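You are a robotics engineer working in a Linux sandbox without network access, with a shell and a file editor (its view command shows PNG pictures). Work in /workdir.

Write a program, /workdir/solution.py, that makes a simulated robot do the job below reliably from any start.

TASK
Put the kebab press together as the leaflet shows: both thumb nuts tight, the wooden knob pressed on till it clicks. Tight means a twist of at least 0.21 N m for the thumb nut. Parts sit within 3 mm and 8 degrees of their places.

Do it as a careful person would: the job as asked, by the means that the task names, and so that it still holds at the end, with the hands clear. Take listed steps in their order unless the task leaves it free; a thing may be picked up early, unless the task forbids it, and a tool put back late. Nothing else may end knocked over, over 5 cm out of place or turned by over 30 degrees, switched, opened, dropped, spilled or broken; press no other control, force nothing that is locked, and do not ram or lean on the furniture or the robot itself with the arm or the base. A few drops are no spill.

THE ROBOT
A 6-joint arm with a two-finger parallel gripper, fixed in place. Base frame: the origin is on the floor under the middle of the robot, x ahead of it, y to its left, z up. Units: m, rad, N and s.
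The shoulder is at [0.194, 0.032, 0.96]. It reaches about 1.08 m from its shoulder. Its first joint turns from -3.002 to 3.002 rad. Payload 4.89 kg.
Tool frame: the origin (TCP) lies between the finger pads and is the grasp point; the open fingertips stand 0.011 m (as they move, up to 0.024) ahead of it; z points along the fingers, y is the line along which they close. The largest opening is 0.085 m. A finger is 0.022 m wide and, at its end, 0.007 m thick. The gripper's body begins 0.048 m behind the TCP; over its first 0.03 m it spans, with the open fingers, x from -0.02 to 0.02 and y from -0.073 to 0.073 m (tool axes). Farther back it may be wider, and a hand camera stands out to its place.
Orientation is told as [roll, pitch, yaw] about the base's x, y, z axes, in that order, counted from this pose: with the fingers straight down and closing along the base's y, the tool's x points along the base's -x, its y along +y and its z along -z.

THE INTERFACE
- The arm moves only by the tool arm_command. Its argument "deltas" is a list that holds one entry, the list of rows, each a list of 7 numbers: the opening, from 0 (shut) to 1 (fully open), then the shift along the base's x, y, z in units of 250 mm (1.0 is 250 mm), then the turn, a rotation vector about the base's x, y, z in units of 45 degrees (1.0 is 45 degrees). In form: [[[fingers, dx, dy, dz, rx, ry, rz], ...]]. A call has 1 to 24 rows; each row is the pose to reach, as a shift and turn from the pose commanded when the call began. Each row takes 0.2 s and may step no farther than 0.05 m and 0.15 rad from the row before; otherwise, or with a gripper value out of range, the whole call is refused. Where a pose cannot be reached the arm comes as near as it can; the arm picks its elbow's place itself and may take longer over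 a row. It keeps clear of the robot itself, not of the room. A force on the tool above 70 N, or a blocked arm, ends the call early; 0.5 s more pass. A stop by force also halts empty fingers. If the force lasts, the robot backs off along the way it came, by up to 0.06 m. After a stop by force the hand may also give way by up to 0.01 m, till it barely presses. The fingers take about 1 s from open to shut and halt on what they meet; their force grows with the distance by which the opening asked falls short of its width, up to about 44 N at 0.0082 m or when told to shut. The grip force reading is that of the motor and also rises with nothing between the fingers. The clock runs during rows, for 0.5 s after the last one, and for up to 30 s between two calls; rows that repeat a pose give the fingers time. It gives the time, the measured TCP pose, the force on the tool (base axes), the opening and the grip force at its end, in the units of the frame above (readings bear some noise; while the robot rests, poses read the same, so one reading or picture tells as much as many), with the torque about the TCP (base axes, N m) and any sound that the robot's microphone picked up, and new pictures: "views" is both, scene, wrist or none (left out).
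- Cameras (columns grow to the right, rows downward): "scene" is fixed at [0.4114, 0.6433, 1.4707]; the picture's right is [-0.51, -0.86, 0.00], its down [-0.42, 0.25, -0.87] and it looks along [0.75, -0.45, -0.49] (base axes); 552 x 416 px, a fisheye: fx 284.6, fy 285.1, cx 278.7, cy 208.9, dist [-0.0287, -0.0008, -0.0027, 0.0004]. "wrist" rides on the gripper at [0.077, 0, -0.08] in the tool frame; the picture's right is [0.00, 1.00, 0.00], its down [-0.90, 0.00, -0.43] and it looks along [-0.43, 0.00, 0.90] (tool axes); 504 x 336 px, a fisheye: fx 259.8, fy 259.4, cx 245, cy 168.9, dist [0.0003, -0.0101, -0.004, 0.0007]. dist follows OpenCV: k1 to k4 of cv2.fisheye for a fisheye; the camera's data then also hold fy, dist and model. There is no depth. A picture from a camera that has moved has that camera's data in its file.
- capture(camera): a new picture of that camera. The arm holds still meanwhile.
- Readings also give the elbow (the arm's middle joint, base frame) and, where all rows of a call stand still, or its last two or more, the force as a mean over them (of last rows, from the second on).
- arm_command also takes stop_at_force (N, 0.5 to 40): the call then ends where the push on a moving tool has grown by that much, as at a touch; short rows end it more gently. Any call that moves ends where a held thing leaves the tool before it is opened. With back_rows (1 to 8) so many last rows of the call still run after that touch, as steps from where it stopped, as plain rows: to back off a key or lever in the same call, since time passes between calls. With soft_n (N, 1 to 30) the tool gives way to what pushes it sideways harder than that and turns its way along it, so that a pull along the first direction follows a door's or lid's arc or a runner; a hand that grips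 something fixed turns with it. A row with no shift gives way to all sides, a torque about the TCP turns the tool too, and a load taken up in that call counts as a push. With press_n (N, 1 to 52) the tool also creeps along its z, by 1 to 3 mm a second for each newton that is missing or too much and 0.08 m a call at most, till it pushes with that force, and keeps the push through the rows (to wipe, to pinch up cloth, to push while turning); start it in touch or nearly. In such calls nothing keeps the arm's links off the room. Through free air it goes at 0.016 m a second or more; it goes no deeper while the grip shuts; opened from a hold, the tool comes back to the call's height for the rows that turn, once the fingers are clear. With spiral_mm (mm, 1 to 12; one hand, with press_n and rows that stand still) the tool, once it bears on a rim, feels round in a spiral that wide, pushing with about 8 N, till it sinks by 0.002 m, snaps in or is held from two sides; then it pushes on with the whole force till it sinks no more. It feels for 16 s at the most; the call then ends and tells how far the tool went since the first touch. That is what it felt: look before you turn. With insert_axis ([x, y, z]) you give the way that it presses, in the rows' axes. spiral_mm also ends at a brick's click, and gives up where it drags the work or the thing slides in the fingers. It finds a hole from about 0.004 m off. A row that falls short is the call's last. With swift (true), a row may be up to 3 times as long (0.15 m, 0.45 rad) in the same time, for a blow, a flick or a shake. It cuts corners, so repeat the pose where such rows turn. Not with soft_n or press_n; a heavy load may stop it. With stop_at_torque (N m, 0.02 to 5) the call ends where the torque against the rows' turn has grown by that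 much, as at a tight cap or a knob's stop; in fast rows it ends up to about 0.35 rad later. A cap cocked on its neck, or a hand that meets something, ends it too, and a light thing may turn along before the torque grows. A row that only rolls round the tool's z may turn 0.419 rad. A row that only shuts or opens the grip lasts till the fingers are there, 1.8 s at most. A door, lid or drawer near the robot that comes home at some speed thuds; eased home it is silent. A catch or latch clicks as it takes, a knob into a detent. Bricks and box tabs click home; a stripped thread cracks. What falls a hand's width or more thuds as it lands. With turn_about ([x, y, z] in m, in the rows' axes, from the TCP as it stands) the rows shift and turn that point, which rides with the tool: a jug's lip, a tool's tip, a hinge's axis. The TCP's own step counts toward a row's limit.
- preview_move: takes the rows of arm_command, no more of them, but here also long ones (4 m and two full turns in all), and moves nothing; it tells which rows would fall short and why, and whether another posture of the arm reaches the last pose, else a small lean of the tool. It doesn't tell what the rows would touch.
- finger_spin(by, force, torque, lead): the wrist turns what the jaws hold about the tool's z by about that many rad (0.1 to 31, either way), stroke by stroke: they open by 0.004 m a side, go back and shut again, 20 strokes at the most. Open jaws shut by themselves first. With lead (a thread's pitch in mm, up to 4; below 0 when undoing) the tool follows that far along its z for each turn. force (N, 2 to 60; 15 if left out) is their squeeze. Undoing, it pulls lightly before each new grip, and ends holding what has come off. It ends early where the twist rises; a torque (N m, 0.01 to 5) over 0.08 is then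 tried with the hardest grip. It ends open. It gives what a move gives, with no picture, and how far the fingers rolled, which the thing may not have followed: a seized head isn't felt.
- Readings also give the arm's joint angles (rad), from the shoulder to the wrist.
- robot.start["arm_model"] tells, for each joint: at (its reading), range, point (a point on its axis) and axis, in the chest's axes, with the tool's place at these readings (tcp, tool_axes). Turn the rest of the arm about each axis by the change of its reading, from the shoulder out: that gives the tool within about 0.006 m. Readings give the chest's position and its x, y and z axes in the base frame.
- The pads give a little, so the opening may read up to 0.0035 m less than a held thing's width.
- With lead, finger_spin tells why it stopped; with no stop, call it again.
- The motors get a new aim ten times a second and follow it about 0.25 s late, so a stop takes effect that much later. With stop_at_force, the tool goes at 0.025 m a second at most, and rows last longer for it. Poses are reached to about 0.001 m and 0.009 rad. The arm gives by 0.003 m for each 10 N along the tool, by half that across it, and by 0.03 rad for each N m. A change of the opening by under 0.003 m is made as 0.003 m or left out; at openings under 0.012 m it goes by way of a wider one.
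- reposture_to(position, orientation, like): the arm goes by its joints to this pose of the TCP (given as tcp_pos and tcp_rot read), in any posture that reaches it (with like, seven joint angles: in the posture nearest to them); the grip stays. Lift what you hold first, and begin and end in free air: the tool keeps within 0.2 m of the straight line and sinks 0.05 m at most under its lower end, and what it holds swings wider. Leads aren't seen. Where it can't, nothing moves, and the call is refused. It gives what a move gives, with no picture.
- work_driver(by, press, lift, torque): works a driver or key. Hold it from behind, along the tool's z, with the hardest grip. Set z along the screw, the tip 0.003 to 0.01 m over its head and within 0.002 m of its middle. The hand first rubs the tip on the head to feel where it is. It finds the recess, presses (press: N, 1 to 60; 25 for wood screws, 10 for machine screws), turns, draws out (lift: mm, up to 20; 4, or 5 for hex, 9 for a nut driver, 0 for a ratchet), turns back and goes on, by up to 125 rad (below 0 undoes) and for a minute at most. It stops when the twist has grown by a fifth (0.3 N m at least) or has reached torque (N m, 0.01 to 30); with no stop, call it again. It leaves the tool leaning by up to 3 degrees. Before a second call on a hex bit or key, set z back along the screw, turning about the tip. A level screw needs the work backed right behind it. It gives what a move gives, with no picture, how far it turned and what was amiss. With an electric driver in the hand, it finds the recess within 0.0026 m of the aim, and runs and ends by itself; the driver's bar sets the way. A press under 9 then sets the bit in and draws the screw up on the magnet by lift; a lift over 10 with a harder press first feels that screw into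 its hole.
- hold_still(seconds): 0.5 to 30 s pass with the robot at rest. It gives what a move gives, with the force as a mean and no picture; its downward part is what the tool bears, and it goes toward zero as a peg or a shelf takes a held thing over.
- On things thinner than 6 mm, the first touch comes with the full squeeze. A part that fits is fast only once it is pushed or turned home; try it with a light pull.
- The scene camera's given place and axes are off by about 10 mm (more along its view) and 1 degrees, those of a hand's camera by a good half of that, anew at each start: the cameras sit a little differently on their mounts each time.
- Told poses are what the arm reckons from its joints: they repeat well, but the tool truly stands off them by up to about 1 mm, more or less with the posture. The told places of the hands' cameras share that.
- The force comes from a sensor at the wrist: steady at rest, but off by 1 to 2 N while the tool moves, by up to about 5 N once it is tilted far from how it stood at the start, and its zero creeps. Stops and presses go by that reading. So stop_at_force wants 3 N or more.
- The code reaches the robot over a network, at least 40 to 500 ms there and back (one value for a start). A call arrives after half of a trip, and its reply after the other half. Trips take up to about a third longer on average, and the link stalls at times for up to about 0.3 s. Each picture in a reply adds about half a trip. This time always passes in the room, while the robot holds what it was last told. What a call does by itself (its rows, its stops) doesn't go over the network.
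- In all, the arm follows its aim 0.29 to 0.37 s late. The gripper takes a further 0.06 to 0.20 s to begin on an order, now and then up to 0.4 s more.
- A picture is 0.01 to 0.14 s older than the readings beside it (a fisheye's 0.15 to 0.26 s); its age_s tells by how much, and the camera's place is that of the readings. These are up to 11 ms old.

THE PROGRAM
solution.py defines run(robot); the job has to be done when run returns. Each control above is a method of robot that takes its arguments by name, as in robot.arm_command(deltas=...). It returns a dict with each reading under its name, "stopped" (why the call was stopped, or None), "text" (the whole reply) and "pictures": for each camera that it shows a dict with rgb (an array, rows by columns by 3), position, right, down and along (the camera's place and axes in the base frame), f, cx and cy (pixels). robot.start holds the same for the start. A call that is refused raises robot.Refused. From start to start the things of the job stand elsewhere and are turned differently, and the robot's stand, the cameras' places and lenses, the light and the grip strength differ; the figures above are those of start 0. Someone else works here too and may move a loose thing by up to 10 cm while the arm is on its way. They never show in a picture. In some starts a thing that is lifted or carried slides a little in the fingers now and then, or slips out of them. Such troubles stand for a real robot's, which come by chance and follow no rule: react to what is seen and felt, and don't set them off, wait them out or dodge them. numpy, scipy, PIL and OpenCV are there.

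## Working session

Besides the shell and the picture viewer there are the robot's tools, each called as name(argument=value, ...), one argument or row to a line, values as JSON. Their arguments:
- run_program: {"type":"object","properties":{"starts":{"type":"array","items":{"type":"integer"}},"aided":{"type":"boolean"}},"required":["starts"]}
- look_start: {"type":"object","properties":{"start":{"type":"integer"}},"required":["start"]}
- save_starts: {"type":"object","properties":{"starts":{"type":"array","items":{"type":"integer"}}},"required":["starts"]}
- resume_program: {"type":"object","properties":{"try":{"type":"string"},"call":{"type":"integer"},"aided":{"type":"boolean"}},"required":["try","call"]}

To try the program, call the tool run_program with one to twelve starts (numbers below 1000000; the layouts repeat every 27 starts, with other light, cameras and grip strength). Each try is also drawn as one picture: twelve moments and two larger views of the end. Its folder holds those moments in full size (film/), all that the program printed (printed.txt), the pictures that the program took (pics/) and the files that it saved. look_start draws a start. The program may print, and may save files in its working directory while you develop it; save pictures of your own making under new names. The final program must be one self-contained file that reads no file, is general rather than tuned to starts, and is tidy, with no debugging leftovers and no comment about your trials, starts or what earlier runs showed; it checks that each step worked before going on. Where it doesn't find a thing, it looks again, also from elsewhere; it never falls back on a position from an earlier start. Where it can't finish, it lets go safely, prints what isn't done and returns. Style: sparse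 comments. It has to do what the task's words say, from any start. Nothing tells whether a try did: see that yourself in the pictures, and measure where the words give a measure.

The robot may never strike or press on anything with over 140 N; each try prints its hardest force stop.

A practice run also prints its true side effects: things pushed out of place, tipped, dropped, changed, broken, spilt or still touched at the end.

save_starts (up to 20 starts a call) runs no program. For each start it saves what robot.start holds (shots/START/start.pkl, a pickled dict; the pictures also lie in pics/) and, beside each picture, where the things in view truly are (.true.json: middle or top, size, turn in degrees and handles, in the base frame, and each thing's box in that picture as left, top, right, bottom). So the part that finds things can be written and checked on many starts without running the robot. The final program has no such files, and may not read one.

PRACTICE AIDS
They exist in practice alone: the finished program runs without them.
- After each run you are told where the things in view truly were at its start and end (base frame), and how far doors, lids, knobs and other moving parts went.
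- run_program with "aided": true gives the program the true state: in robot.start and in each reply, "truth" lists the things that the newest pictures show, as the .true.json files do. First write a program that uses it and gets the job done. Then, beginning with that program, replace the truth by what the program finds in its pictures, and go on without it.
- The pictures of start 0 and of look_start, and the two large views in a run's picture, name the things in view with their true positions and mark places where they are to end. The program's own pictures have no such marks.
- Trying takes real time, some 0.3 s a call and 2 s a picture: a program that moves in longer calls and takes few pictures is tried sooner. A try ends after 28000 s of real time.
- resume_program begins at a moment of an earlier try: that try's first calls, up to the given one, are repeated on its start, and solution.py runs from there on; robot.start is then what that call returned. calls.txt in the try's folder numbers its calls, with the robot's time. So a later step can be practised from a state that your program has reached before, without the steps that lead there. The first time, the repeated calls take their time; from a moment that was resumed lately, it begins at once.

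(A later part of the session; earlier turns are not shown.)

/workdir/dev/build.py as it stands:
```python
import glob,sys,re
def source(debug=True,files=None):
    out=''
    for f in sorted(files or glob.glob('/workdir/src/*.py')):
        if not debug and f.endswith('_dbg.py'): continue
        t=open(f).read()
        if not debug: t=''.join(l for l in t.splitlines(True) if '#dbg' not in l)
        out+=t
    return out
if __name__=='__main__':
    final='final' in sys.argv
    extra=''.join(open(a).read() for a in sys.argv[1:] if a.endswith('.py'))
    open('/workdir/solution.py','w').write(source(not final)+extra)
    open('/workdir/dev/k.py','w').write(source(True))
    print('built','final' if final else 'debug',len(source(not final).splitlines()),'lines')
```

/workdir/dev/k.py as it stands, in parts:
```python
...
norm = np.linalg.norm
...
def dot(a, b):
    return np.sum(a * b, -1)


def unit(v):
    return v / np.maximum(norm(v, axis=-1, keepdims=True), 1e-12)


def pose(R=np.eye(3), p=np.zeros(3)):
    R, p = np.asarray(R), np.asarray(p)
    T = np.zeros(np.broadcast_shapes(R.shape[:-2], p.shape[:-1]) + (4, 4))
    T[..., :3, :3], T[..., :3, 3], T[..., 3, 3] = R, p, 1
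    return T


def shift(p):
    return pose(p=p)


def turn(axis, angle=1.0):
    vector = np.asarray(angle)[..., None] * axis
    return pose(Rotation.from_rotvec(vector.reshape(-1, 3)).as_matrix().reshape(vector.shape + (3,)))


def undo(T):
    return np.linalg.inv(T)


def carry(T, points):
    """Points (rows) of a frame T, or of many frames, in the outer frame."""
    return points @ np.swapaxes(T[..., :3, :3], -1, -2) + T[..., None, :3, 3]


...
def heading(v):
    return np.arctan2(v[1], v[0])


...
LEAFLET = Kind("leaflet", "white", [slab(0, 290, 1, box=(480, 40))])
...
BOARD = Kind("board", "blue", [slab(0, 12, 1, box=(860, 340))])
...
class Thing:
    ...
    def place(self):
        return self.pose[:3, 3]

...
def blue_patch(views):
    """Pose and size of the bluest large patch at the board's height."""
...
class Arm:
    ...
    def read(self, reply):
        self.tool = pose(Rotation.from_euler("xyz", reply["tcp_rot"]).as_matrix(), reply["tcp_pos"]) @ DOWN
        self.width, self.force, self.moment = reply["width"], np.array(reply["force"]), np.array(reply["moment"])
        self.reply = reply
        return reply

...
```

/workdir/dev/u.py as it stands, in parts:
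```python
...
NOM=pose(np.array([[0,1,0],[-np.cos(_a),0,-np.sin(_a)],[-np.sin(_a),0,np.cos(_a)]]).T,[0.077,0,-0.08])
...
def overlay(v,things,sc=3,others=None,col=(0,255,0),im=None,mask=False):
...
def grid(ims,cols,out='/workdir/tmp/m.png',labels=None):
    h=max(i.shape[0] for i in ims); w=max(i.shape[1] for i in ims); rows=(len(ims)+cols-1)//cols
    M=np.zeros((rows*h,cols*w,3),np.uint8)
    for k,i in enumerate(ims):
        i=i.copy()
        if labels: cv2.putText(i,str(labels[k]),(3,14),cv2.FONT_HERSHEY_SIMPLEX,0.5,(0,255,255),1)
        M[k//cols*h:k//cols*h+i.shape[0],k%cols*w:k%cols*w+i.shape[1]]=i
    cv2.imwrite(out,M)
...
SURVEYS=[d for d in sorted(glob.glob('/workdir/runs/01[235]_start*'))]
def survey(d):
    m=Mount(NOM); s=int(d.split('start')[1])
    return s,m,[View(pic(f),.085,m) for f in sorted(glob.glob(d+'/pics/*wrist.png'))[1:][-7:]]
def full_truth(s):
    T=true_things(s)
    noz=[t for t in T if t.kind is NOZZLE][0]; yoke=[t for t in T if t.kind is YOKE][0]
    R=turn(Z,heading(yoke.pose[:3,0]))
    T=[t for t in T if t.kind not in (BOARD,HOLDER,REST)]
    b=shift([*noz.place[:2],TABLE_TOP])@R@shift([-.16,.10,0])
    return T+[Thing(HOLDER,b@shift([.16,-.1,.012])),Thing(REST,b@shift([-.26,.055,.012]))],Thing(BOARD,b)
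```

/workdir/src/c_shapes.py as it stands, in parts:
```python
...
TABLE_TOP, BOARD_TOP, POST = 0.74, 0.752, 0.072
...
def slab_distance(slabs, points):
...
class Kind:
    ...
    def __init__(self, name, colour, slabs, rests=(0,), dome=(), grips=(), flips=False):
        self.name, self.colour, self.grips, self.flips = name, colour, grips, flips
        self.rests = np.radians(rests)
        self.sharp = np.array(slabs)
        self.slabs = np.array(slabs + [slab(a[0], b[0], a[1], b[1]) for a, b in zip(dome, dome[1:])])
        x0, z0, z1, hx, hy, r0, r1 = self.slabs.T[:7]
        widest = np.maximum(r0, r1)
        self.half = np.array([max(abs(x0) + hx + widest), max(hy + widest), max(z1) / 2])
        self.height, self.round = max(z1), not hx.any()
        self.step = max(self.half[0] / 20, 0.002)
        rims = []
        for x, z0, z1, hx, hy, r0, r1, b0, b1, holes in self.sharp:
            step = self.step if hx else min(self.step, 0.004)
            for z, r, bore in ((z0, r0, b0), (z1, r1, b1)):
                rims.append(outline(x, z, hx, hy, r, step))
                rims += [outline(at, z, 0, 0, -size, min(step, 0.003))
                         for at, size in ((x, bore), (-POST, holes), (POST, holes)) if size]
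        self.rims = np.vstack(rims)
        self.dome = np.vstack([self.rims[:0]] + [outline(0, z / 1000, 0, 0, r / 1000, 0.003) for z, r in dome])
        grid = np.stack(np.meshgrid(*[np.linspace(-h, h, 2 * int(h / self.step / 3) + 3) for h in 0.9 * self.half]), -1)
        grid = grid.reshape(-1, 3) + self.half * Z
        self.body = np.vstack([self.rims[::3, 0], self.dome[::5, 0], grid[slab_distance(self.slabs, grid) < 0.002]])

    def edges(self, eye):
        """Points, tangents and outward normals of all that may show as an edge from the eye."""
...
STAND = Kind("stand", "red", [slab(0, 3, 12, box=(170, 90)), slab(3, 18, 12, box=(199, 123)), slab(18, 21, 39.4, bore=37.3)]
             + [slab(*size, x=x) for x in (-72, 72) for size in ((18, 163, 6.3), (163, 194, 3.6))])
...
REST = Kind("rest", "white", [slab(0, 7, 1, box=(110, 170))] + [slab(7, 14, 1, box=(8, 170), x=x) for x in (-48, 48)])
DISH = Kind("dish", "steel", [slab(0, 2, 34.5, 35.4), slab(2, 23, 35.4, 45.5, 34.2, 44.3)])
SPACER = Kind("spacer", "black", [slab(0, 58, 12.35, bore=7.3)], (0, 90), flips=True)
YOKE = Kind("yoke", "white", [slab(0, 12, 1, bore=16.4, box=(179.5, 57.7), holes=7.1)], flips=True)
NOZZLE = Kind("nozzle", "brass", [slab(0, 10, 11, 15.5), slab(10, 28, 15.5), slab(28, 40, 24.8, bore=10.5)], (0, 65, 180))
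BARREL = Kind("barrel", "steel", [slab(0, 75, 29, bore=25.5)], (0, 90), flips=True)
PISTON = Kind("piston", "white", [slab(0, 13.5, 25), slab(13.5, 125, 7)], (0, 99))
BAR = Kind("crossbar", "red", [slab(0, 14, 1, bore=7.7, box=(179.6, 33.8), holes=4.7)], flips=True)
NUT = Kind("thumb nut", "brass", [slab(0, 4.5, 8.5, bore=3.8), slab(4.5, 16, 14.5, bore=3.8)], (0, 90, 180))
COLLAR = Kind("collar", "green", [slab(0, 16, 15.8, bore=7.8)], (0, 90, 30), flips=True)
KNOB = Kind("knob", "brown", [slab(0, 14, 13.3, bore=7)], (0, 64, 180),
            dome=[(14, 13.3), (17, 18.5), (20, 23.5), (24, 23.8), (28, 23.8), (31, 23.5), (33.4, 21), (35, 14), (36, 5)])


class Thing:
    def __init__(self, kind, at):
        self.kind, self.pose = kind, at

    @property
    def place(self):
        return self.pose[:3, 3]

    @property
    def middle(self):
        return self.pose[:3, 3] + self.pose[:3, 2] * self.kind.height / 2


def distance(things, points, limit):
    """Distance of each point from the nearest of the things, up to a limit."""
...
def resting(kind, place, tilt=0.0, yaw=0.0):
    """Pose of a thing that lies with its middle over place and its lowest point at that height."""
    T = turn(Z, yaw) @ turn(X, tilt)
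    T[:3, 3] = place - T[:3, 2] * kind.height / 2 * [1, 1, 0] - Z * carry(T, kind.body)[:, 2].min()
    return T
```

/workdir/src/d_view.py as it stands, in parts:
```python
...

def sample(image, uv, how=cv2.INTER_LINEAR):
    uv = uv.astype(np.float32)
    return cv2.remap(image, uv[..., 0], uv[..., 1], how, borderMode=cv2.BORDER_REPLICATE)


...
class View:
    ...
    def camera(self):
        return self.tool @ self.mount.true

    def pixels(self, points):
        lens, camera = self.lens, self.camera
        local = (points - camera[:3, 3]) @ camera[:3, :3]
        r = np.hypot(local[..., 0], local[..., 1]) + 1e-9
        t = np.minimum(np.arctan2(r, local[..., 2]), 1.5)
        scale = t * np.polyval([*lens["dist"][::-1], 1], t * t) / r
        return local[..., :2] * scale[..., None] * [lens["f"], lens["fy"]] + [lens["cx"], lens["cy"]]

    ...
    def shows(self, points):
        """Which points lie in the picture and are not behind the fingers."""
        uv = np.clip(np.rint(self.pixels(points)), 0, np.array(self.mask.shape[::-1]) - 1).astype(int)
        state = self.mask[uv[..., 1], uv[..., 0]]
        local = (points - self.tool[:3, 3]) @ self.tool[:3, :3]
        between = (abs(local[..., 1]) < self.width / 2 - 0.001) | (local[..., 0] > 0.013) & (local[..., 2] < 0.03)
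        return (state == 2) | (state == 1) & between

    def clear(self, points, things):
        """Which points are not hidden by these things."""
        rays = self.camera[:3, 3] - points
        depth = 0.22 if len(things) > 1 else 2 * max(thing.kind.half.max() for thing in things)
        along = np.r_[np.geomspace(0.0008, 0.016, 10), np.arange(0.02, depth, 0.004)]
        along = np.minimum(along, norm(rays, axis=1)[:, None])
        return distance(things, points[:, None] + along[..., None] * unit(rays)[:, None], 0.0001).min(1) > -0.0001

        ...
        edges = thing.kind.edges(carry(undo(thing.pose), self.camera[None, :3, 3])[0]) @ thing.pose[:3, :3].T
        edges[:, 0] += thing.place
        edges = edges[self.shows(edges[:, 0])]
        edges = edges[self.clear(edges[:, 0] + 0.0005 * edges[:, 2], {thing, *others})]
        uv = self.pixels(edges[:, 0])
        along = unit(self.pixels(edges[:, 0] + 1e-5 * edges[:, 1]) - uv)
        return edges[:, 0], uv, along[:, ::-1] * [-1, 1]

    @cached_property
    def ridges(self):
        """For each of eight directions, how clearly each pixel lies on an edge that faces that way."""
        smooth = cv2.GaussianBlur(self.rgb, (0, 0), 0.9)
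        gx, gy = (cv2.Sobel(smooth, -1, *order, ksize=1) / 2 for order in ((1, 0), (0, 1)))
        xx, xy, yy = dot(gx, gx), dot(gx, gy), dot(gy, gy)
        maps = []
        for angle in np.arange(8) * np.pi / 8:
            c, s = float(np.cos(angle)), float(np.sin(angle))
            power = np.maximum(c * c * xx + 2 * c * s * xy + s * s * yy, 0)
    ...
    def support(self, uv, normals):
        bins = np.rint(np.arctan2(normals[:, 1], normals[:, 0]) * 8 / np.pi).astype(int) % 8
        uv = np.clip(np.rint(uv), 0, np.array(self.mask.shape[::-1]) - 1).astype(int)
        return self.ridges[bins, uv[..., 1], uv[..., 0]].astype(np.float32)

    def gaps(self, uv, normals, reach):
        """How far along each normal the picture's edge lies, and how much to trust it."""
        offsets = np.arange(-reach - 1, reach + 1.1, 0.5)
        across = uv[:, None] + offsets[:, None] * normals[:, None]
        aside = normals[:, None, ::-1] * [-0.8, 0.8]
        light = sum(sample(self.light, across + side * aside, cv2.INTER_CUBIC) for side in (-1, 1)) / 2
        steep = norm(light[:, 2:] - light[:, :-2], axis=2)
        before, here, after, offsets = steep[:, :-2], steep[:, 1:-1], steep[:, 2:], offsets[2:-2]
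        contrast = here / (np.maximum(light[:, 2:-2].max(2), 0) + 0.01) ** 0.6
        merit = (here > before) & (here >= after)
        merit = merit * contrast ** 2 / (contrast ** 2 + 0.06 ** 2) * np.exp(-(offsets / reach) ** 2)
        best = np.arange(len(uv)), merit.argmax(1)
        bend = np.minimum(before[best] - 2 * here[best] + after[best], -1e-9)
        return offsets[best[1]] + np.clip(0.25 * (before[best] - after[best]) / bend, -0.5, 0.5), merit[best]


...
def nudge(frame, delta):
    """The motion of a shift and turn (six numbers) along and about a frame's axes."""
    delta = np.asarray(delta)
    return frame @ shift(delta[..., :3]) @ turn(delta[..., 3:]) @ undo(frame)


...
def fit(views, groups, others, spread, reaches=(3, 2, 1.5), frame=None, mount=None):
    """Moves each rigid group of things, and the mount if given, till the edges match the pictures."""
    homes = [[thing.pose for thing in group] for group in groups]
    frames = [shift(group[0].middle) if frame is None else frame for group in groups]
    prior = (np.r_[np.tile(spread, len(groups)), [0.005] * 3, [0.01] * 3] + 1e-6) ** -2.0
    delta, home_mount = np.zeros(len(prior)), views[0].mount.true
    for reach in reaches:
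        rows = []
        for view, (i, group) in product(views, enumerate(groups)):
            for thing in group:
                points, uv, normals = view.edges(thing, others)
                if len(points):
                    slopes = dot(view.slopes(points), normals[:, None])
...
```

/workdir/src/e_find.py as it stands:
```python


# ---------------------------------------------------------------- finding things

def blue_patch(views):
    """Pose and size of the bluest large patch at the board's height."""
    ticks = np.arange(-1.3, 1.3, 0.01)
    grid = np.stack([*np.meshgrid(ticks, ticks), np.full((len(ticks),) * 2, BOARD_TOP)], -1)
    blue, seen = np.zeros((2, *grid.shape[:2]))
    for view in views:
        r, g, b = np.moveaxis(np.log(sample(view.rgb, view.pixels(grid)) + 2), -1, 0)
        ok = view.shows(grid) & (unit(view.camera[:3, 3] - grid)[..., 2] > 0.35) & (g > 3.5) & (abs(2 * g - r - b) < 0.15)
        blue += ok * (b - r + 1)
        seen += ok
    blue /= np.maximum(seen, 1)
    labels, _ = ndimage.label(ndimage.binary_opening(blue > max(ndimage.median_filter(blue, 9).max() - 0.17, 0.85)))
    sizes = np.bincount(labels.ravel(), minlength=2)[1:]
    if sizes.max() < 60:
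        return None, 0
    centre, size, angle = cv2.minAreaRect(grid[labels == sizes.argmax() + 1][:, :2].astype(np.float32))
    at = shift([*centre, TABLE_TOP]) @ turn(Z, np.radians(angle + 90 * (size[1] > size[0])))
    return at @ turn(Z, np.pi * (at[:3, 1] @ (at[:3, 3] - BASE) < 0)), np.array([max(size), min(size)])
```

View /workdir/tmp/m.png

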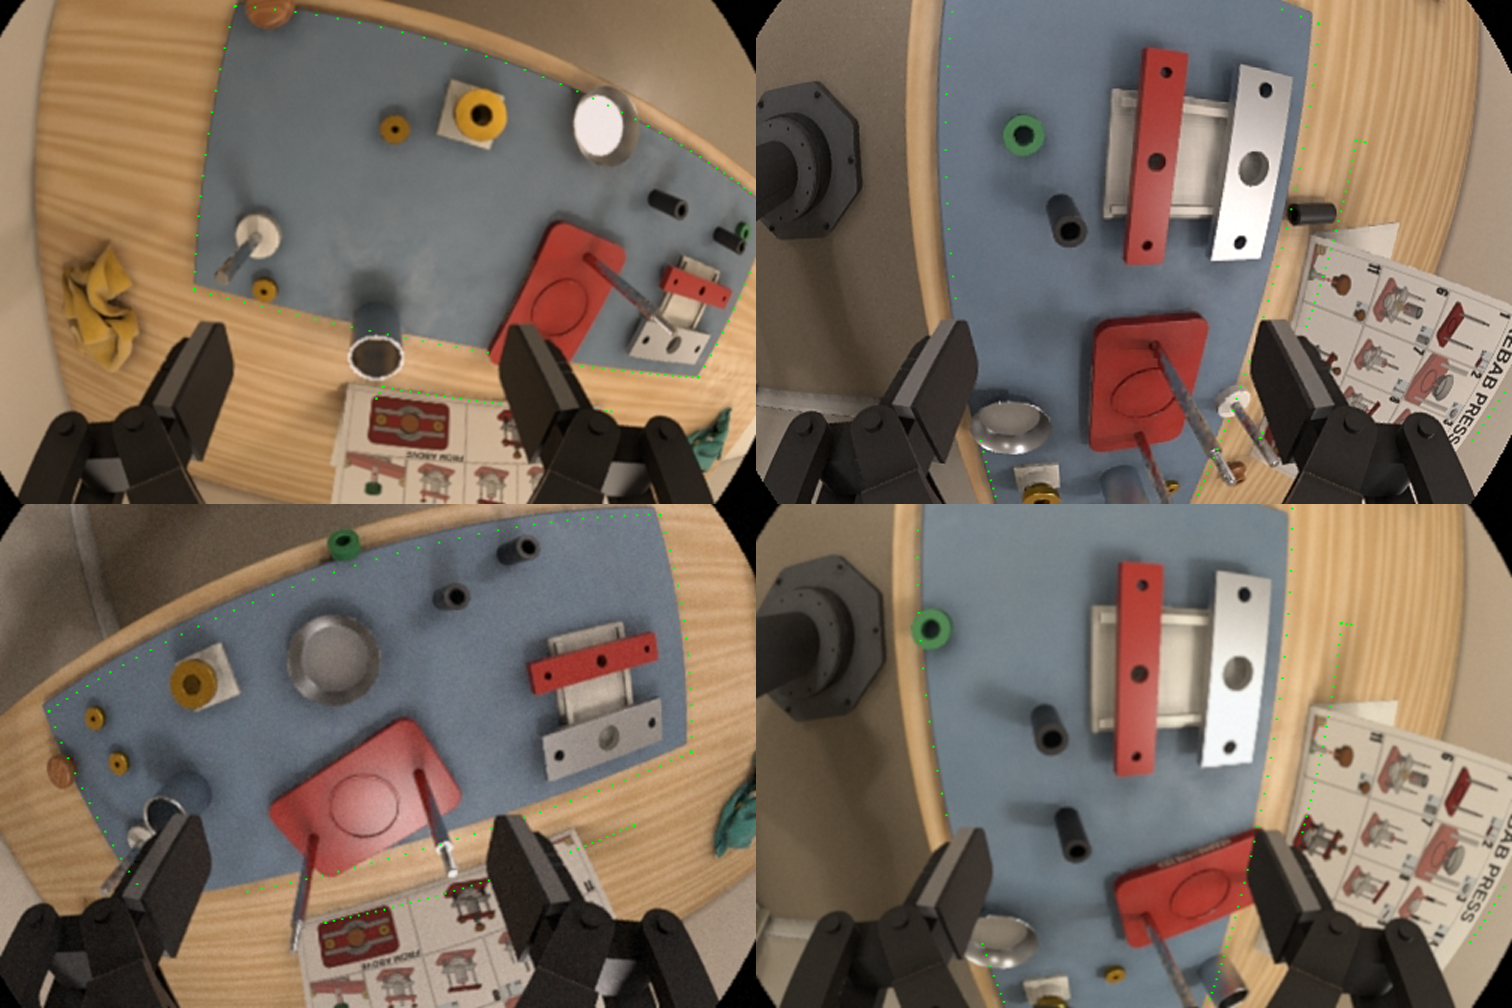

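View /workdir/tmp/m2.png

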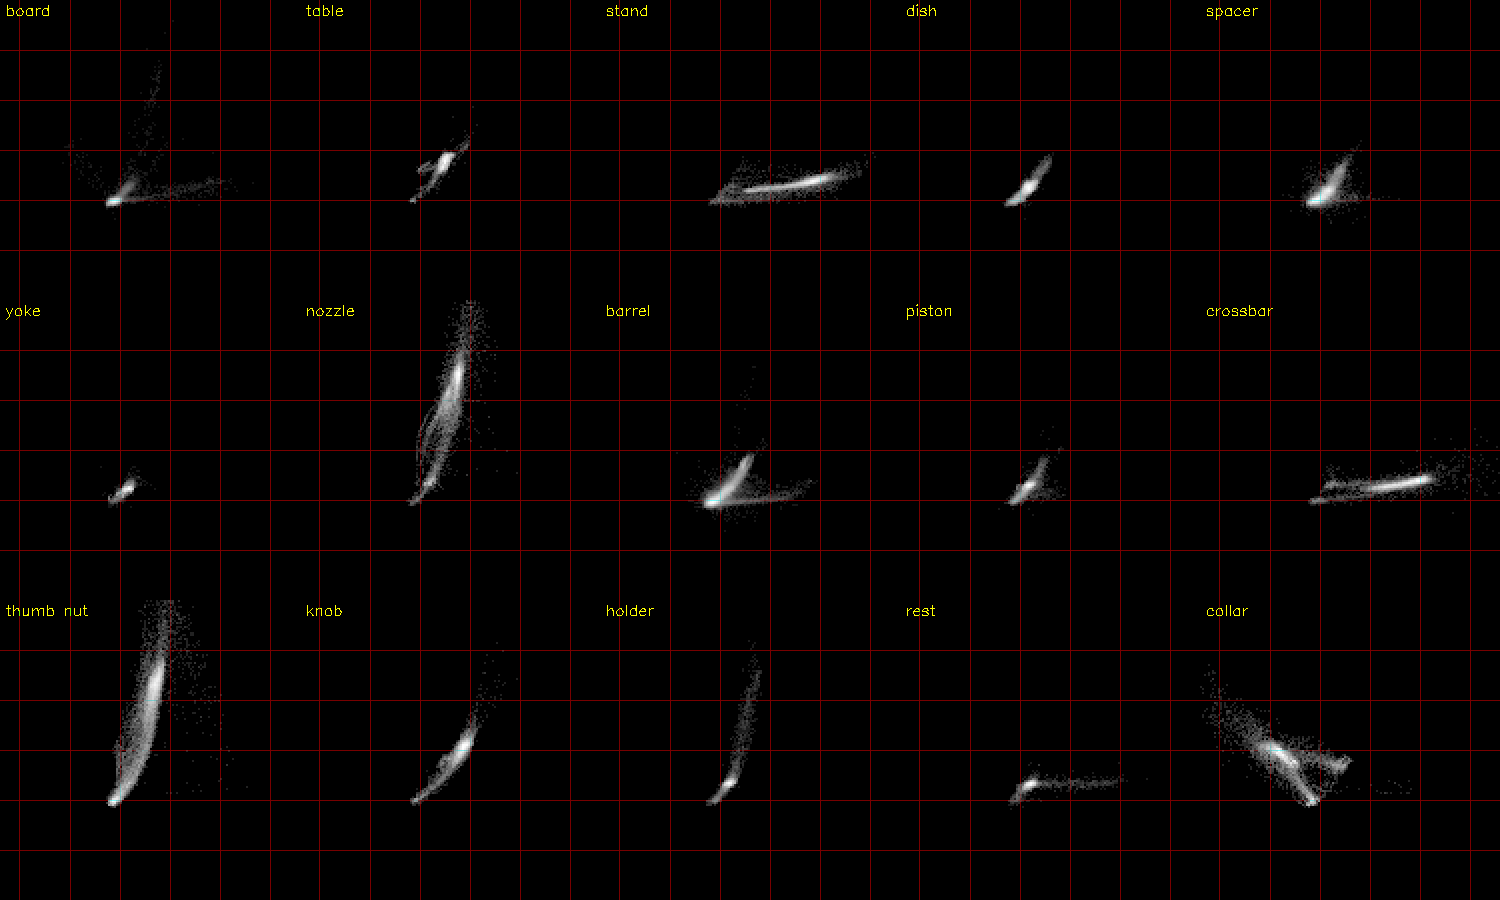

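```bash
cd /workdir; python3 - <<'E'
p='src/d_view.py'; t=open(p).read()
t=t.replace('''    @cached_property
    def ridges(self):''','''    def balance(self, board, fallback):
        """Takes the board's colour as the reference for all colours."""
        points = carry(board.pose, BOARD.body * [1, 1, 0] + BOARD.height * Z)
        points = points[self.shows(points)]
        self.reference = fallback
        if len(points) > 12:
            colours = np.log(sample(self.rgb, self.pixels(points)[None])[0] + 5)
            blueness = colours[:, 2] - colours[:, 0]
            self.reference = np.median(colours[blueness >= np.median(blueness)], 0)
        self.tints = {}

    def tint(self, colour, points):
        """How well the picture has this colour at these points."""
        if colour not in self.tints:
            r, g, b = np.moveaxis(np.log(cv2.GaussianBlur(self.rgb, (0, 0), 0.8) + 5) - self.reference, -1, 0)
            margins = COLOURS[colour](r - g, b - g, (r + g + b) / 3)
            self.tints[colour] = np.clip(0.5 + np.min(margins, 0) / 0.08, 0, 1).astype(np.float32)
        return sample(self.tints[colour], self.pixels(np.atleast_2d(points.T).T.reshape(len(points), -1, 3))).reshape(points.shape[:-1])

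    @cached_property
    def ridges(self):''').replace("np.atleast_2d(points.T).T.reshape(len(points), -1, 3)","points.reshape(len(points), -1, 3)")
t=t.replace('''def sample(image''','''# Margins in log colour against the board: red over green, blue over green, brightness.
COLOURS = {
    "red": lambda r, b, light: [r + b - 0.15],
    "brass": lambda r, b, light: [-0.6 - b - np.maximum(r - 0.35, 0)],
    "green": lambda r, b, light: [-0.13 - r, -0.15 - b],
    "brown": lambda r, b, light: [r - 0.37, b + 0.8, -0.3 - b, 0.1 - r - b, (0.15 - light) / 2],
    "black": lambda r, b, light: [(-0.7 - light) / 3, b + 0.45, 0.35 - r, r + 0.15],
    "white": lambda r, b, light: [r - 0.04, 0.25 - r, b + 0.3, -0.07 - b, (light + 0.3) / 3],
    "steel": lambda r, b, light: [0.25 - r, r + 0.12, b + 0.3, np.maximum(-0.07 - b, (-0.35 - light) / 3)],
}


def sample(image''')
open(p,'w').write(t)
E
cat > dev/t7.py <<'E'
from u import *
import collections
ims=[]; C=collections.defaultdict(list); cal={}
for d in SURVEYS:
    s,m,V=survey(d); T,B=full_truth(s); t0=time.time()
    at,size=blue_patch(V); b=Thing(BOARD,at)
    fit(V,[[b]],[],[.02,.02,0,0,0,.05],(12,8,5,3,2),mount=m)
    e=undo(NOM)@m.true; m1=m.true.copy()
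    print(s,size,'board err',(b.place-B.place)[:2]*1000,'mount',e[:3,3]*1000,Rotation.from_matrix(e[:3,:3]).as_rotvec()*1000,round(time.time()-t0,1))
    U=[t for t in T if t.pose[2,2]>.999]; P0=[t.place.copy() for t in U]
    fit(V,[[t] for t in U],T,[.003,.003,0.0003,0,0,.02],(3,2,1.5),mount=m)
    e=undo(m1)@m.true; D=np.array([t.place for t in U])-P0
    print('      change',e[:3,3]*1000,Rotation.from_matrix(e[:3,:3]).as_rotvec()*1000,'err mean',D.mean(0)*1000,'sd',D.std(0)*1000)
    cal[d]=m.true
    if len(ims)<2:
        L=Thing(LEAFLET,B.pose@shift([-0.075,0.275,0])@turn(X,-0.4))
        ims.append(overlay(V[1 if len(ims)%2 else 0],[B,L],1.5,[]))
grid(ims,2); pickle.dump(cal,open('/workdir/tmp/cals.pkl','wb'))
E
cd dev; python3 t7.py | sed -E 's/([0-9]\.[0-9])[0-9]+/\1/g; s/ +/ /g'
```

```text
17 [0.8 0.3] board err [ 1.1 -1.0 ] mount [ 0.7 -0.7 -1.5] [-12.8 -0.4 -7.0] 0.2
 change [-0.0 1.9 2.6] [ 4.9 0.3 -0.3] err mean [ 1.2 -0.4 0.0] sd [0.3 0.3 0.4 ]
26 [0.8 0.3] board err [0.7 2.8] mount [3.3 0.6 2.2] [-12.8 7.0 5.7] 0.2
 change [-0.1 1.4 2.9] [ 3.4 -0.3 0.3 ] err mean [0.3 2.0 0.0] sd [0.4 0.7 0.4]
9 [0.8 0.3] board err [-5.2 2.3] mount [-5.0 -0.6 0.1] [-11.9 23.7 0.4] 0.2
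 change [-0.1 1.9 0.6] [ 2.2 3.8 -7.4] err mean [ 0.0 -0.2 0.0] sd [0.6 0.9 0.2]
47 [0.8 0.3] board err [-3.7 -2.0] mount [ 0.2 9.5 -3.4] [17.7 0.3 -6.7] 0.2
 change [ 1.2 -6.8 -1.2] [-9.7 0.1 -2.2] err mean [-0.8 -0.4 0.0 ] sd [0.7 0.3 0.4]
13 [0.8 0.3] board err [-3.3 -1.1] mount [-2.3 -2.3 -4.9] [ 2.2 -4.0 11.1] 0.2
 change [ 0.0 -3.3 0.3] [-4.2 -0.4 2.4] err mean [-1.4 -0.7 -0.0] sd [0.4 0.2 0.4]
28 [0.8 0.3] board err [ 0.4 -0.8] mount [ 2.3 -1.6 -0.9] [-5.9 2.6 -4.0] 0.2
 change [-0.0 1.6 3.1 ] [ 4.3 -0.0 -0.2] err mean [ 0.3 -1.2 0.0] sd [0.2 0.3 0.4]
30 [0.8 0.3] board err [ 1.0 -0.6] mount [-3.0 -2.8 9.0] [-12.6 16.4 -4.9] 0.2
 change [-0.4 1.0 2.8] [ 3.2 1.3 -1.0] err mean [ 0.8 -0.4 0.0] sd [0.2 0.1 0.4]
35 [0.8 0.3] board err [-3.2 -2.3] mount [ 2.9 7.3 -6.7 ] [12.3 2.0 13.9 ] 0.2
 change [ 0.3 -7.2 -1.9 ] [-11.9 0.7 -3.0 ] err mean [-0.3 -0.5 0.0] sd [0.5 0.3 0.5]
37 [0.8 0.3] board err [1.1 0.0] mount [0.2 2.5 7.6] [-7.5 -4.2 -5.0] 0.2
 change [-1.0 1.1 2.5] [3.9 1.6 0.4] err mean [1.2 0.3 0.0] sd [0.2 0.1 0.4]
39 [0.8 0.3] board err [-0.9 -0.1] mount [-3.0 6.2 -5.6] [ -3.1 1.3 -13.3] 0.2
 change [-1.0 -0.7 1.5] [ 0.1 2.2 -0.5] err mean [-0.6 0.8 0.0] sd [0.1 0.3 0.4]
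41 [0.8 0.3] board err [-1.9 -0.8] mount [ 2.9 1.4 -2.9] [1.0 4.5 8.2] 0.2
 change [-1.5 -0.7 1.9] [-0.5 3.3 -1.7] err mean [-1.4 -1.1 0.0] sd [0.3 0.4 0.4]
43 [0.8 0.3] board err [-3.2 0.3] mount [ -0.4 10.9 -10.0] [ 8.1 5.7 -5.7] 0.2
 change [-0.0 -8.0 -2.5] [-14.3 0.6 -0.8] err mean [-0.6 -1.1 0.0] sd [0.4 0.4 0.2]
```

```bash
cd /workdir; python3 - <<'E'
p='src/d_view.py'; t=open(p).read()
t=t.replace("[0.005] * 3, [0.01] * 3","[0.006] * 3, [0.012] * 3")
t+='''

def search(views, group, others, motions):
    """The mean support of the group's edges after each of these small motions."""
    total, count = np.zeros(len(motions)), 0
    for view, thing in product(views, group):
        points, _, normals = view.edges(thing, others)
        skip = 1 + len(points) * len(motions) // 60000
        total += skip * view.support(view.pixels(carry(motions, points[::skip])), normals[::skip]).sum(-1)
        count += len(points)
    return total / max(count, 20)


def slide(views, group, others, reach, step, yaws=(0,)):
    """Moves a group over the table to where its edges are best supported."""
    ticks = np.arange(-reach, reach + step / 2, step)
    motions = nudge(shift(group[0].middle), [(x, y, 0, 0, 0, yaw) for x, y, yaw in product(ticks, ticks, yaws)])
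    scores = search(views, group, others, motions)
    for thing in group:
        thing.pose = motions[scores.argmax()] @ thing.pose
    return scores.max()


def evidence(views, thing, others):
    """From 0 to 1, how well edges and colour speak for the thing being where it is; None if out of sight."""
    edges, tints = [], []
    others = [other for other in others if other is not thing]
    for view in views:
        edges.append(view.support(*view.edges(thing, others)[1:]))
        points = carry(thing.pose, thing.kind.core)
        points = points[view.shows(points)]
        points = points[view.clear(points, others)] if others else points
        if len(points):
            tints.append(view.tint(thing.kind.colour, points))
    edges = np.concatenate(edges)
    if len(edges) < 25 or not tints:
        return None
    return edges.mean() * min(1, 0.3 + 1.5 * np.concatenate(tints).mean())
'''
open(p,'w').write(t)
p='src/c_shapes.py'; t=open(p).read()
t=t.replace('''        self.body = np.vstack([self.rims[::3, 0], self.dome[::5, 0], grid[slab_distance(self.slabs, grid) < 0.002]])
''','''        self.body = np.vstack([self.rims[::3, 0], self.dome[::5, 0], grid[slab_distance(self.slabs, grid) < 0.002]])
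        self.core = (self.body - self.half * Z) * 0.8 + self.half * Z
''')
open(p,'w').write(t)
p='src/e_find.py'; t=open(p).read()
t+='''

def supports(kind, place, board):
    """The heights on which a thing may lie at this place."""
    outside = max(abs(carry(undo(board.pose), place[None])[0, :2]) - BOARD.half[:2])
    heights = [BOARD_TOP] * (outside < 0.012) + [TABLE_TOP] * (outside > -0.005)
    return heights + [BOARD_TOP + rise for rise in RISES.get(kind, ())]


def footprint(kind, tilt, yaw, cell):
    size = int(norm(kind.half) / cell) + 4
    points = carry(resting(kind, 0 * Z, tilt, yaw), kind.body)[:, :2] / cell + size
    inside = cv2.fillConvexPoly(np.zeros((2 * size + 1,) * 2, np.float32), cv2.convexHull(np.rint(points).astype(np.int32)), 1)
    around = cv2.dilate(inside, np.ones((7, 7))) - inside
    return inside / inside.sum() - 0.6 * around / around.sum()


def guesses(kind, views, board, others):
    """Places, tilts and headings at which the kind's colour fills its footprint, best first."""
    cell, found = 0.003, []
    cells = np.meshgrid(np.arange(-0.6, 0.6, cell), np.arange(-0.22, 0.36, cell), BOARD.height)
    grid = np.concatenate(cells, -1) @ board.pose[:3, :3].T + board.place
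    for tilt in kind.rests:
        body = carry(resting(kind, 0 * Z, tilt), kind.body)
        wide = norm(body[:, :2], axis=1)
        plane = grid + Z * body[wide > 0.8 * wide.max(), 2].mean()
        seen = [view.shows(plane) * np.maximum(unit(view.camera[:3, 3] - plane)[..., 2] - 0.4, 0) for view in views]
        heat = sum(weight * view.tint(kind.colour, plane) for weight, view in zip(seen, views)) / (sum(seen) + 0.1)
        heat = (heat * (distance(others, plane + 0.001 * Z, 0.001) > 0)).astype(np.float32)
        if kind.round:
            yaws = np.arange(0, np.pi * (2 - (kind.flips and tilt > 1.5)), 0.26) if np.sin(tilt) > 0.1 else np.zeros(1)
        else:
            yaws = np.arange(0, np.pi, 0.06)
        match = np.array([cv2.filter2D(heat, -1, footprint(kind, tilt, yaw, cell)) for yaw in yaws])
        best = match.max(0)
        for i, j in np.argwhere((best == ndimage.maximum_filter(best, 11)) & (best > 0.1)):
            likely = yaws[match[:, i, j] >= (0.8 if kind.round else 0.97) * best[i, j]]
            found.append((best[i, j], grid[i, j], tilt, likely + heading(board.pose[:3, 0])))
    return sorted(found, key=lambda guess: -guess[0])


def settle(views, thing, others, board):
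    """Fits a thing freely, then lays it flat if it is close to a way in which it can lie."""
    kind = thing.kind
    fit(views, [[thing]], others, [0.004, 0.004, 0.003, 0.1, 0.1, 0.1], (3, 2, 2, 1.5))
    free, score = thing.pose, evidence(views, thing, others) or 0
    tilt = kind.rests[abs(kind.rests - np.arccos(free[2, 2].clip(-1, 1))).argmin()]
    low = carry(free, kind.body)[:, 2].min()
    height = min(supports(kind, thing.middle, board), key=lambda z: abs(z - low))
    yaw = heading(free[:3, 2]) + np.pi / 2 if np.sin(tilt) > 0.1 else heading(free[:3, 0])
    thing.pose = resting(kind, np.r_[thing.middle[:2], height], tilt, yaw)
    fit(views, [[thing]], others, [0.004, 0.004, 0, 0, 0, 0.1])
    flat = evidence(views, thing, others) or 0
    if flat > 0.9 * score:
        return flat
    thing.pose = free
    return score * 0.9


def locate(kind, views, board, others):
    """The best-supported thing of this kind in the pictures, and its evidence."""
    best, score = None, 0
    found = guesses(kind, views, board, others)
    for match, place, tilt, yaws in found[:30]:
        if score > 0.45 and match < 0.7 * found[0][0]:
            break
        near = sorted(views, key=lambda view: norm(view.camera[:3, 3] - place) + (not view.shows(place)))[:4]
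        trials = [Thing(kind, resting(kind, np.r_[place[:2], z], tilt, yaw)) for z, yaw in product(supports(kind, place, board), yaws)]
        turns = (0,) if kind.round else (-0.02, 0, 0.02)
        scores = [slide(near, [trial], [], 0.012, 0.002, turns) for trial in trials]
        trial = trials[np.argmax(scores)]
        if max(scores) > 0.6 * score and distance(others, carry(trial.pose, kind.core), 0.001).min() > -0.004:
            trial_score = settle(views, trial, others, board)
            locate.log.append((trial_score, match, tilt, trial))  #dbg
            if trial_score > score:
                best, score = trial, trial_score
    return best, score
locate.log = []  #dbg
'''
open(p,'w').write(t)
p='src/c_shapes.py'; t=open(p).read()
t=t.replace('''

class Thing:''','''RISES = {YOKE: [REST.height], BAR: [REST.height], NOZZLE: [0.008]}


class Thing:''').replace("(36, 5)])\n\nRISES","(36, 5)])\nRISES")
open(p,'w').write(t)
E
cat > dev/t8.py <<'E'
from u import *
sel=[int(a) for a in sys.argv[1:]]
for d in SURVEYS:
    s,m,V=survey(d); T,B=full_truth(s); t0=time.time()
    if sel and s not in sel: continue
    at,size=blue_patch(V); b=Thing(BOARD,at)
    fit(V,[[b]],[],[.02,.02,0,0,0,.05],(12,8,5,3,2),mount=m)
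    for v in V: v.balance(b,None)
    L=Thing(LEAFLET,b.pose@shift([-0.075,0.265,0])@turn(X,-0.4))
    known=[L]; out=[]
    for k in (STAND,BAR,NOZZLE,COLLAR,NUT,NUT,KNOB,YOKE,SPACER,SPACER,PISTON,DISH,BARREL):
        locate.log.clear(); t1=time.time()
        t,sc=locate(k,V,b,known)
        if t is None: out.append(k.name+' NONE'); continue
        tr=min([x for x in T if x.kind is k] or [t],key=lambda x:norm(x.middle-t.middle))
        e=norm((tr.middle-t.middle)[:2])*1000; tilt=np.degrees(np.arccos(t.pose[2,2].clip(-1,1))); tt=np.degrees(np.arccos(tr.pose[2,2].clip(-1,1)))
        false=[a for a,_,_,x in locate.log if all(norm(x.middle-y.middle)>.012 for y in T if y.kind is k)]
        other=[a for a,_,_,x in locate.log if norm(x.middle-t.middle)<.012 and abs(x.pose[2,2]-t.pose[2,2])>.3]
        out.append('%s %.2f'%(k.name[-6:],sc)+('/f%.2f'%max(false) if false else '')+('/o%.2f'%max(other) if other else '')+(' ERR%.0f'%e if e>4.5 else '')+(' t%.0f(%.0f)'%(tilt,tt) if tilt>1 or tt>1 else '')+(' %.0fs'%(time.time()-t1) if time.time()-t1>2.5 else ''))
        known.append(t)
        if k is BAR: fit(V,[[x] for x in known[1:]]+[[b]],known,[.003,.003,0,0,0,.02],(4,3,2),mount=m)
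    print(s,'%.0fs'%(time.time()-t0),'; '.join(out),flush=True)
E
cd dev; export OMP_NUM_THREADS=1 OPENBLAS_NUM_THREADS=1; python3 t8.py 17 26 9 47 13 28 > ../tmp/a.txt 2>&1 & sleep 1; python3 t8.py 30 35 37 39 41 43; wait; cat ../tmp/a.txt
```

```text
Traceback (most recent call last):
  File "/workdir/dev/t8.py", line 13, in <module>
    t,sc=locate(k,V,b,known)
         ~~~~~~^^^^^^^^^^^^^
  File "/workdir/dev/k.py", line 620, in locate
    trials = [Thing(kind, resting(kind, np.r_[place[:2], z], tilt, yaw)) for z, yaw in product(supports(kind, place, board), yaws)]
                                                                                               ~~~~~~~~^^^^^^^^^^^^^^^^^^^^
  File "/workdir/dev/k.py", line 558, in supports
    heights = [BOARD_TOP] * (outside < 0.012) + [TABLE_TOP] * (outside > -0.005)
              ~~~~~~~~~~~~^~~~~~~~~~~~~~~~~~~
TypeError: can't multiply sequence by non-int of type 'numpy.bool'Traceback (most recent call last):
  File "/workdir/dev/t8.py", line 13, in <module>
    t,sc=locate(k,V,b,known)
         ~~~~~~^^^^^^^^^^^^^
  File "/workdir/dev/k.py", line 620, in locate
    trials = [Thing(kind, resting(kind, np.r_[place[:2], z], tilt, yaw)) for z, yaw in product(supports(kind, place, board), yaws)]
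                                                                                               ~~~~~~~~^^^^^^^^^^^^^^^^^^^^
  File "/workdir/dev/k.py", line 558, in supports
    heights = [BOARD_TOP] * (outside < 0.012) + [TABLE_TOP] * (outside > -0.005)
              ~~~~~~~~~~~~^~~~~~~~~~~~~~~~~~~
TypeError: can't multiply sequence by non-int of type 'numpy.bool'
```

```bash
cd /workdir; sed -i 's/outside = max(abs(carry(undo(board.pose), place\[None\])\[0, :2\]) - BOARD.half\[:2\])/outside = float(max(abs(carry(undo(board.pose), place[None])[0, :2]) - BOARD.half[:2]))/' src/e_find.py
cd dev; export OMP_NUM_THREADS=1 OPENBLAS_NUM_THREADS=1; python3 t8.py 17 26 9 47 13 28 > ../tmp/a.txt 2>&1 & sleep 1; python3 t8.py 30 35 37 39 41 43; wait; cat ../tmp/a.txt
```

```text
30 30s stand 0.44 4s; ossbar 0.55; nozzle 0.49; collar 0.54; mb nut 0.52/o0.34 3s; mb nut 0.51/o0.26; knob 0.51/o0.47; yoke 0.52; spacer 0.59; spacer 0.59/f0.15; piston 0.47; dish 0.39; barrel 0.39/f0.18 10s
35 50s stand 0.32 16s; ossbar 0.29/f0.19 ERR5 8s; nozzle 0.46; collar 0.48; mb nut 0.46/o0.27; mb nut 0.45/o0.33 3s; knob 0.51/o0.42; yoke 0.48; spacer 0.52; spacer 0.52; piston 0.42 3s; dish 0.37; barrel 0.37/f0.22 8s
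37 32s stand 0.44 4s; ossbar 0.52; nozzle 0.50; collar 0.48/o0.32 t30(26); mb nut 0.55/o0.27; mb nut 0.47/f0.27/o0.32 3s; knob 0.43/o0.35; yoke 0.51/f0.21; spacer 0.63; spacer 0.61; piston 0.44; dish 0.39; barrel 0.22/f0.22 ERR268 t90(0) 9s
39 31s stand 0.42 4s; ossbar 0.53; nozzle 0.49; collar 0.51; mb nut 0.55/o0.38 3s; mb nut 0.53/o0.38; knob 0.45/o0.39 ERR8 t64(180); yoke 0.50; spacer 0.58; spacer 0.58; piston 0.45 3s; dish 0.39; barrel 0.28/f0.28 ERR698 t85(0) 9s
41 34s stand 0.44 5s; ossbar 0.53; nozzle 0.48; collar 0.54; mb nut 0.55/o0.27; mb nut 0.45/o0.31; knob 0.49/o0.44; yoke 0.52; spacer 0.58; spacer 0.56; piston 0.45 3s; dish 0.38; barrel 0.28/f0.28 ERR380 t90(0) 10s
43 60s stand 0.34 5s; ossbar 0.28/f0.21 4s; nozzle 0.37/f0.25 t4(0) 11s; collar 0.40/f0.40 ERR574 t30(0) 3s; mb nut 0.40/f0.27/o0.29 t2(0) 5s; mb nut 0.38/f0.27/o0.28 t4(0) 4s; knob 0.46/o0.38 t2(0); yoke 0.38/f0.19 5s; spacer 0.43; spacer 0.43; piston 0.34 t1(0) 3s; dish 0.34; barrel 0.35/f0.27 12s
17 38s stand 0.43 4s; ossbar 0.51; nozzle 0.50 3s; collar 0.49/f0.49; mb nut 0.56/o0.37 3s; mb nut 0.46/o0.34; knob 0.56/o0.47; yoke 0.51/f0.16; spacer 0.60; spacer 0.55; piston 0.48; dish 0.41; barrel 0.22/f0.22 ERR384 t90(0) 15s
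26 31s stand 0.43 4s; ossbar 0.51; nozzle 0.47; collar 0.53; mb nut 0.53/o0.27; mb nut 0.50/o0.32 3s; knob 0.40/f0.16/o0.31 t180(180) 6s; yoke 0.49; spacer 0.59; spacer 0.59/f0.12; piston 0.45; dish 0.39; barrel 0.45/f0.22 6s
9 73s stand 0.29 ERR7 6s; ossbar 0.24/f0.24 ERR20; nozzle 0.29/f0.25 ERR7 10s; collar 0.41/f0.41/o0.20 ERR757 t30(31); mb nut 0.28/f0.25/o0.26 ERR9 8s; mb nut 0.27/f0.25/o0.23 ERR9 7s; knob 0.33/f0.21/o0.31 ERR9 t64(0) 4s; yoke 0.23/f0.22 ERR10 7s; spacer 0.31/f0.20 ERR7; spacer 0.33/f0.20 ERR8 3s; piston 0.26/f0.21 ERR8 8s; dish 0.29/f0.19 ERR7 3s; barrel 0.25/f0.25 ERR238 t90(0) 11s
47 86s stand 0.36 4s; ossbar 0.31/f0.10 3s; nozzle 0.33/f0.25 26s; collar 0.40/f0.40 ERR550 t30(0) 3s; mb nut 0.39/o0.33 ERR5 t6(0) 6s; mb nut 0.39/o0.31 ERR5 t2(0) 4s; knob 0.31/f0.31/o0.24 ERR6 t64(64) 3s; yoke 0.35/f0.20 t2(0) 7s; spacer 0.38/f0.18 3s; spacer 0.38/f0.19 4s; piston 0.32/f0.23 5s; dish 0.31/f0.25 ERR5 6s; barrel 0.23/f0.23 ERR383 t90(0) 12s
13 37s stand 0.39 5s; ossbar 0.45; nozzle 0.46 t2(0) 3s; collar 0.46; mb nut 0.53/o0.35 3s; mb nut 0.52/o0.35; knob 0.54/o0.45; yoke 0.49/f0.13 3s; spacer 0.54; spacer 0.51; piston 0.41 t1(0); dish 0.37; barrel 0.24/f0.24 ERR255 t90(0) 12s
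28 38s stand 0.41 5s; ossbar 0.51; nozzle 0.47; collar 0.50; mb nut 0.54/f0.52/o0.29 3s; mb nut 0.52/f0.52/o0.31 ERR69; knob 0.53/o0.41; yoke 0.50 3s; spacer 0.53; spacer 0.47; piston 0.43 3s; dish 0.36/f0.23 3s; barrel 0.43/f0.22 13s
```

```bash
cd /workdir; python3 - <<'E'
p='src/d_view.py'; t=open(p).read()
t=t.replace("contrast ** 2 / (contrast ** 2 + 0.06 ** 2)","contrast ** 2 / (contrast ** 2 + (0.035 * reach) ** 2)")
t=t.replace("return edges.mean() * min(","return edges.sum() / (len(edges) + 15) * min(")
t=t.replace('[-0.13 - r, -0.15 - b]','[-0.13 - r, -0.22 - b]')
open(p,'w').write(t)
p='src/e_find.py'; t=open(p).read()
t=t.replace('''def guesses(kind''','''def rim_match(kind, views, plane, weights, cell):
    """How clearly a circle as wide as the kind's top shows round each point of a plane."""
    total = 0
    for view, weight in zip(views, weights):
        flat = sample(cv2.GaussianBlur(view.rgb, (0, 0), 1), view.pixels(plane))
        slope = cv2.Sobel(flat, -1, 1, 0, ksize=1) + 1j * cv2.Sobel(flat, -1, 0, 1, ksize=1)
        total = total + weight * dot(slope, slope) / (dot(abs(slope), abs(slope)) + 600)
    total /= sum(weights) + 0.1
    ticks = np.arange(-20, 21) * cell
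    spot = ticks + 1j * ticks[:, None]
    ring = np.exp(-((abs(spot) - kind.half[0] + 0.001) / cell) ** 2)
    ring = ring / ring.sum() * np.exp(2j * np.angle(spot))
    return cv2.filter2D(total.real, -1, ring.real) + cv2.filter2D(total.imag, -1, ring.imag)


def guesses(kind''')
t=t.replace('''        plane = grid + Z * body[wide > 0.8 * wide.max(), 2].mean()
''','''        by_rim = kind.colour == "steel" and not tilt
        plane = grid + Z * (kind.height if by_rim else body[wide > 0.8 * wide.max(), 2].mean())
''')
t=t.replace('''        best = match.max(0)
''','''        if by_rim:
            match = 1.5 * rim_match(kind, views, plane, seen, cell)[None]
        best = match.max(0)
''')
open(p,'w').write(t)
E
cd dev; sed -i 's/(12,8,5,3,2)/(16,12,12,8,8,5,5,3,3,2)/' t7.py t8.py; sed -i 's/(3,2,1.5),mount/(4,3,3,2,2,1.5,1.5),mount/' t7.py; python3 t7.py | sed -E 's/([0-9]\.[0-9])[0-9]+/\1/g; s/ +/ /g'
```

```text
17 [0.8 0.3] board err [ 1.0 -1.0] mount [ 0.9 -0.9 -1.5] [-13.3 -0.5 -7.4] 0.3
 change [-0.2 2.0 2.7] [5.3 0.4 0.0] err mean [ 1.2 -0.4 0.0] sd [0.3 0.3 0.4]
26 [0.8 0.3] board err [-7.4 5.4] mount [-9.4 -6.0 0.9] [-11.6 22.8 -1.6] 0.2
 change [2.2 0.7 1.0] [-8.9 -0.0 -8.3] err mean [0.1 0.0 0.0] sd [1.6 1.5 0.2]
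9 [0.8 0.3] board err [-7.7 5.0] mount [-7.5 -2.0 0.7] [-7.1 30.1 -8.2 ] 0.2
 change [2.8 2.1 0.6] [-4.9 -1.5 -4.6] err mean [-0.4 -0.1 -0.0] sd [1.9 1.1 0.1]
47 [0.8 0.3] board err [ 0.2 -12.4] mount [ 0.4 -4.1 2.4] [ 6.0 -1.0 -16.5] 0.2
 change [ 1.1 5.0 -7.1] [-1.5 1.1 7.6] err mean [-1.4 -0.2 0.0] sd [0.6 0.7 0.3]
13 [0.8 0.3] board err [-12.4 2.1] mount [15.9 -4.7 7.2] [ 5.7 -40.7 10.7] 0.2
 change [-18.4 -1.3 -10.7] [-8.5 35.7 2.9] err mean [-1.1 -0.7 0.0] sd [1.6 1.8 0.2]
28 [0.8 0.3] board err [ 0.4 -0.9] mount [ 2.4 -1.7 -0.8 ] [-6.1 2.6 -4.1] 0.2
 change [-0.0 1.8 3.1] [ 4.7 -0.0 -0.1 ] err mean [ 0.3 -1.3 0.0 ] sd [0.2 0.3 0.4]
30 [0.8 0.3] board err [ 0.5 -1.0] mount [-2.0 -1.2 10.1] [-10.0 15.1 -5.7] 0.2
 change [-1.3 -0.5 1.8] [ 0.5 2.6 -0.3] err mean [ 0.8 -0.4 0.0] sd [0.2 0.1 0.4]
35 [0.8 0.3] board err [-1.0 -1.1] mount [ 3.2 -0.7 -9.7] [-3.5 3.4 9.3] 0.2
 change [-0.0 -2.8 0.6] [-3.9 -0.2 1.3] err mean [-0.6 -0.2 0.0] sd [0.3 0.2 0.4]
37 [0.8 0.3] board err [-8.5 4.4] mount [-7.5 -0.2 3.9] [ 4.1 13.5 -32.7] 0.2
 change [ 3.6 -0.3 3.8] [-9.6 -7.3 13.7] err mean [ 1.1 0.8 -0.0] sd [1.3 1.9 0.4]
39 [0.8 0.3] board err [-12.4 1.6] mount [-2.4 -3.7 -9.0] [ -4.6 6.3 -37.2] 0.2
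 change [-2.0 4.4 1.1] [0.0 2.0 6.4] err mean [ 0.2 0.6 -0.0] sd [1.9 1.5 0.3]
41 [0.8 0.3] board err [-1.3 -0.9] mount [ 0.9 -1.2 -3.8] [-4.3 8.5 6.2 ] 0.3
 change [0.3 1.9 2.8] [ 4.7 -0.6 0.2] err mean [-1.5 -1.1 0.0] sd [0.3 0.4 0.4 ]
43 [0.8 0.3] board err [-17.0 6.2] mount [ 1.2 -9.0 -14.2] [ -6.5 14.7 -19.4] 0.3
 change [ 0.1 0.0 -0.7] [-3.2 0.3 5.2] err mean [ 0.7 -0.0 0.0] sd [2.0 1.4 0.1]
```

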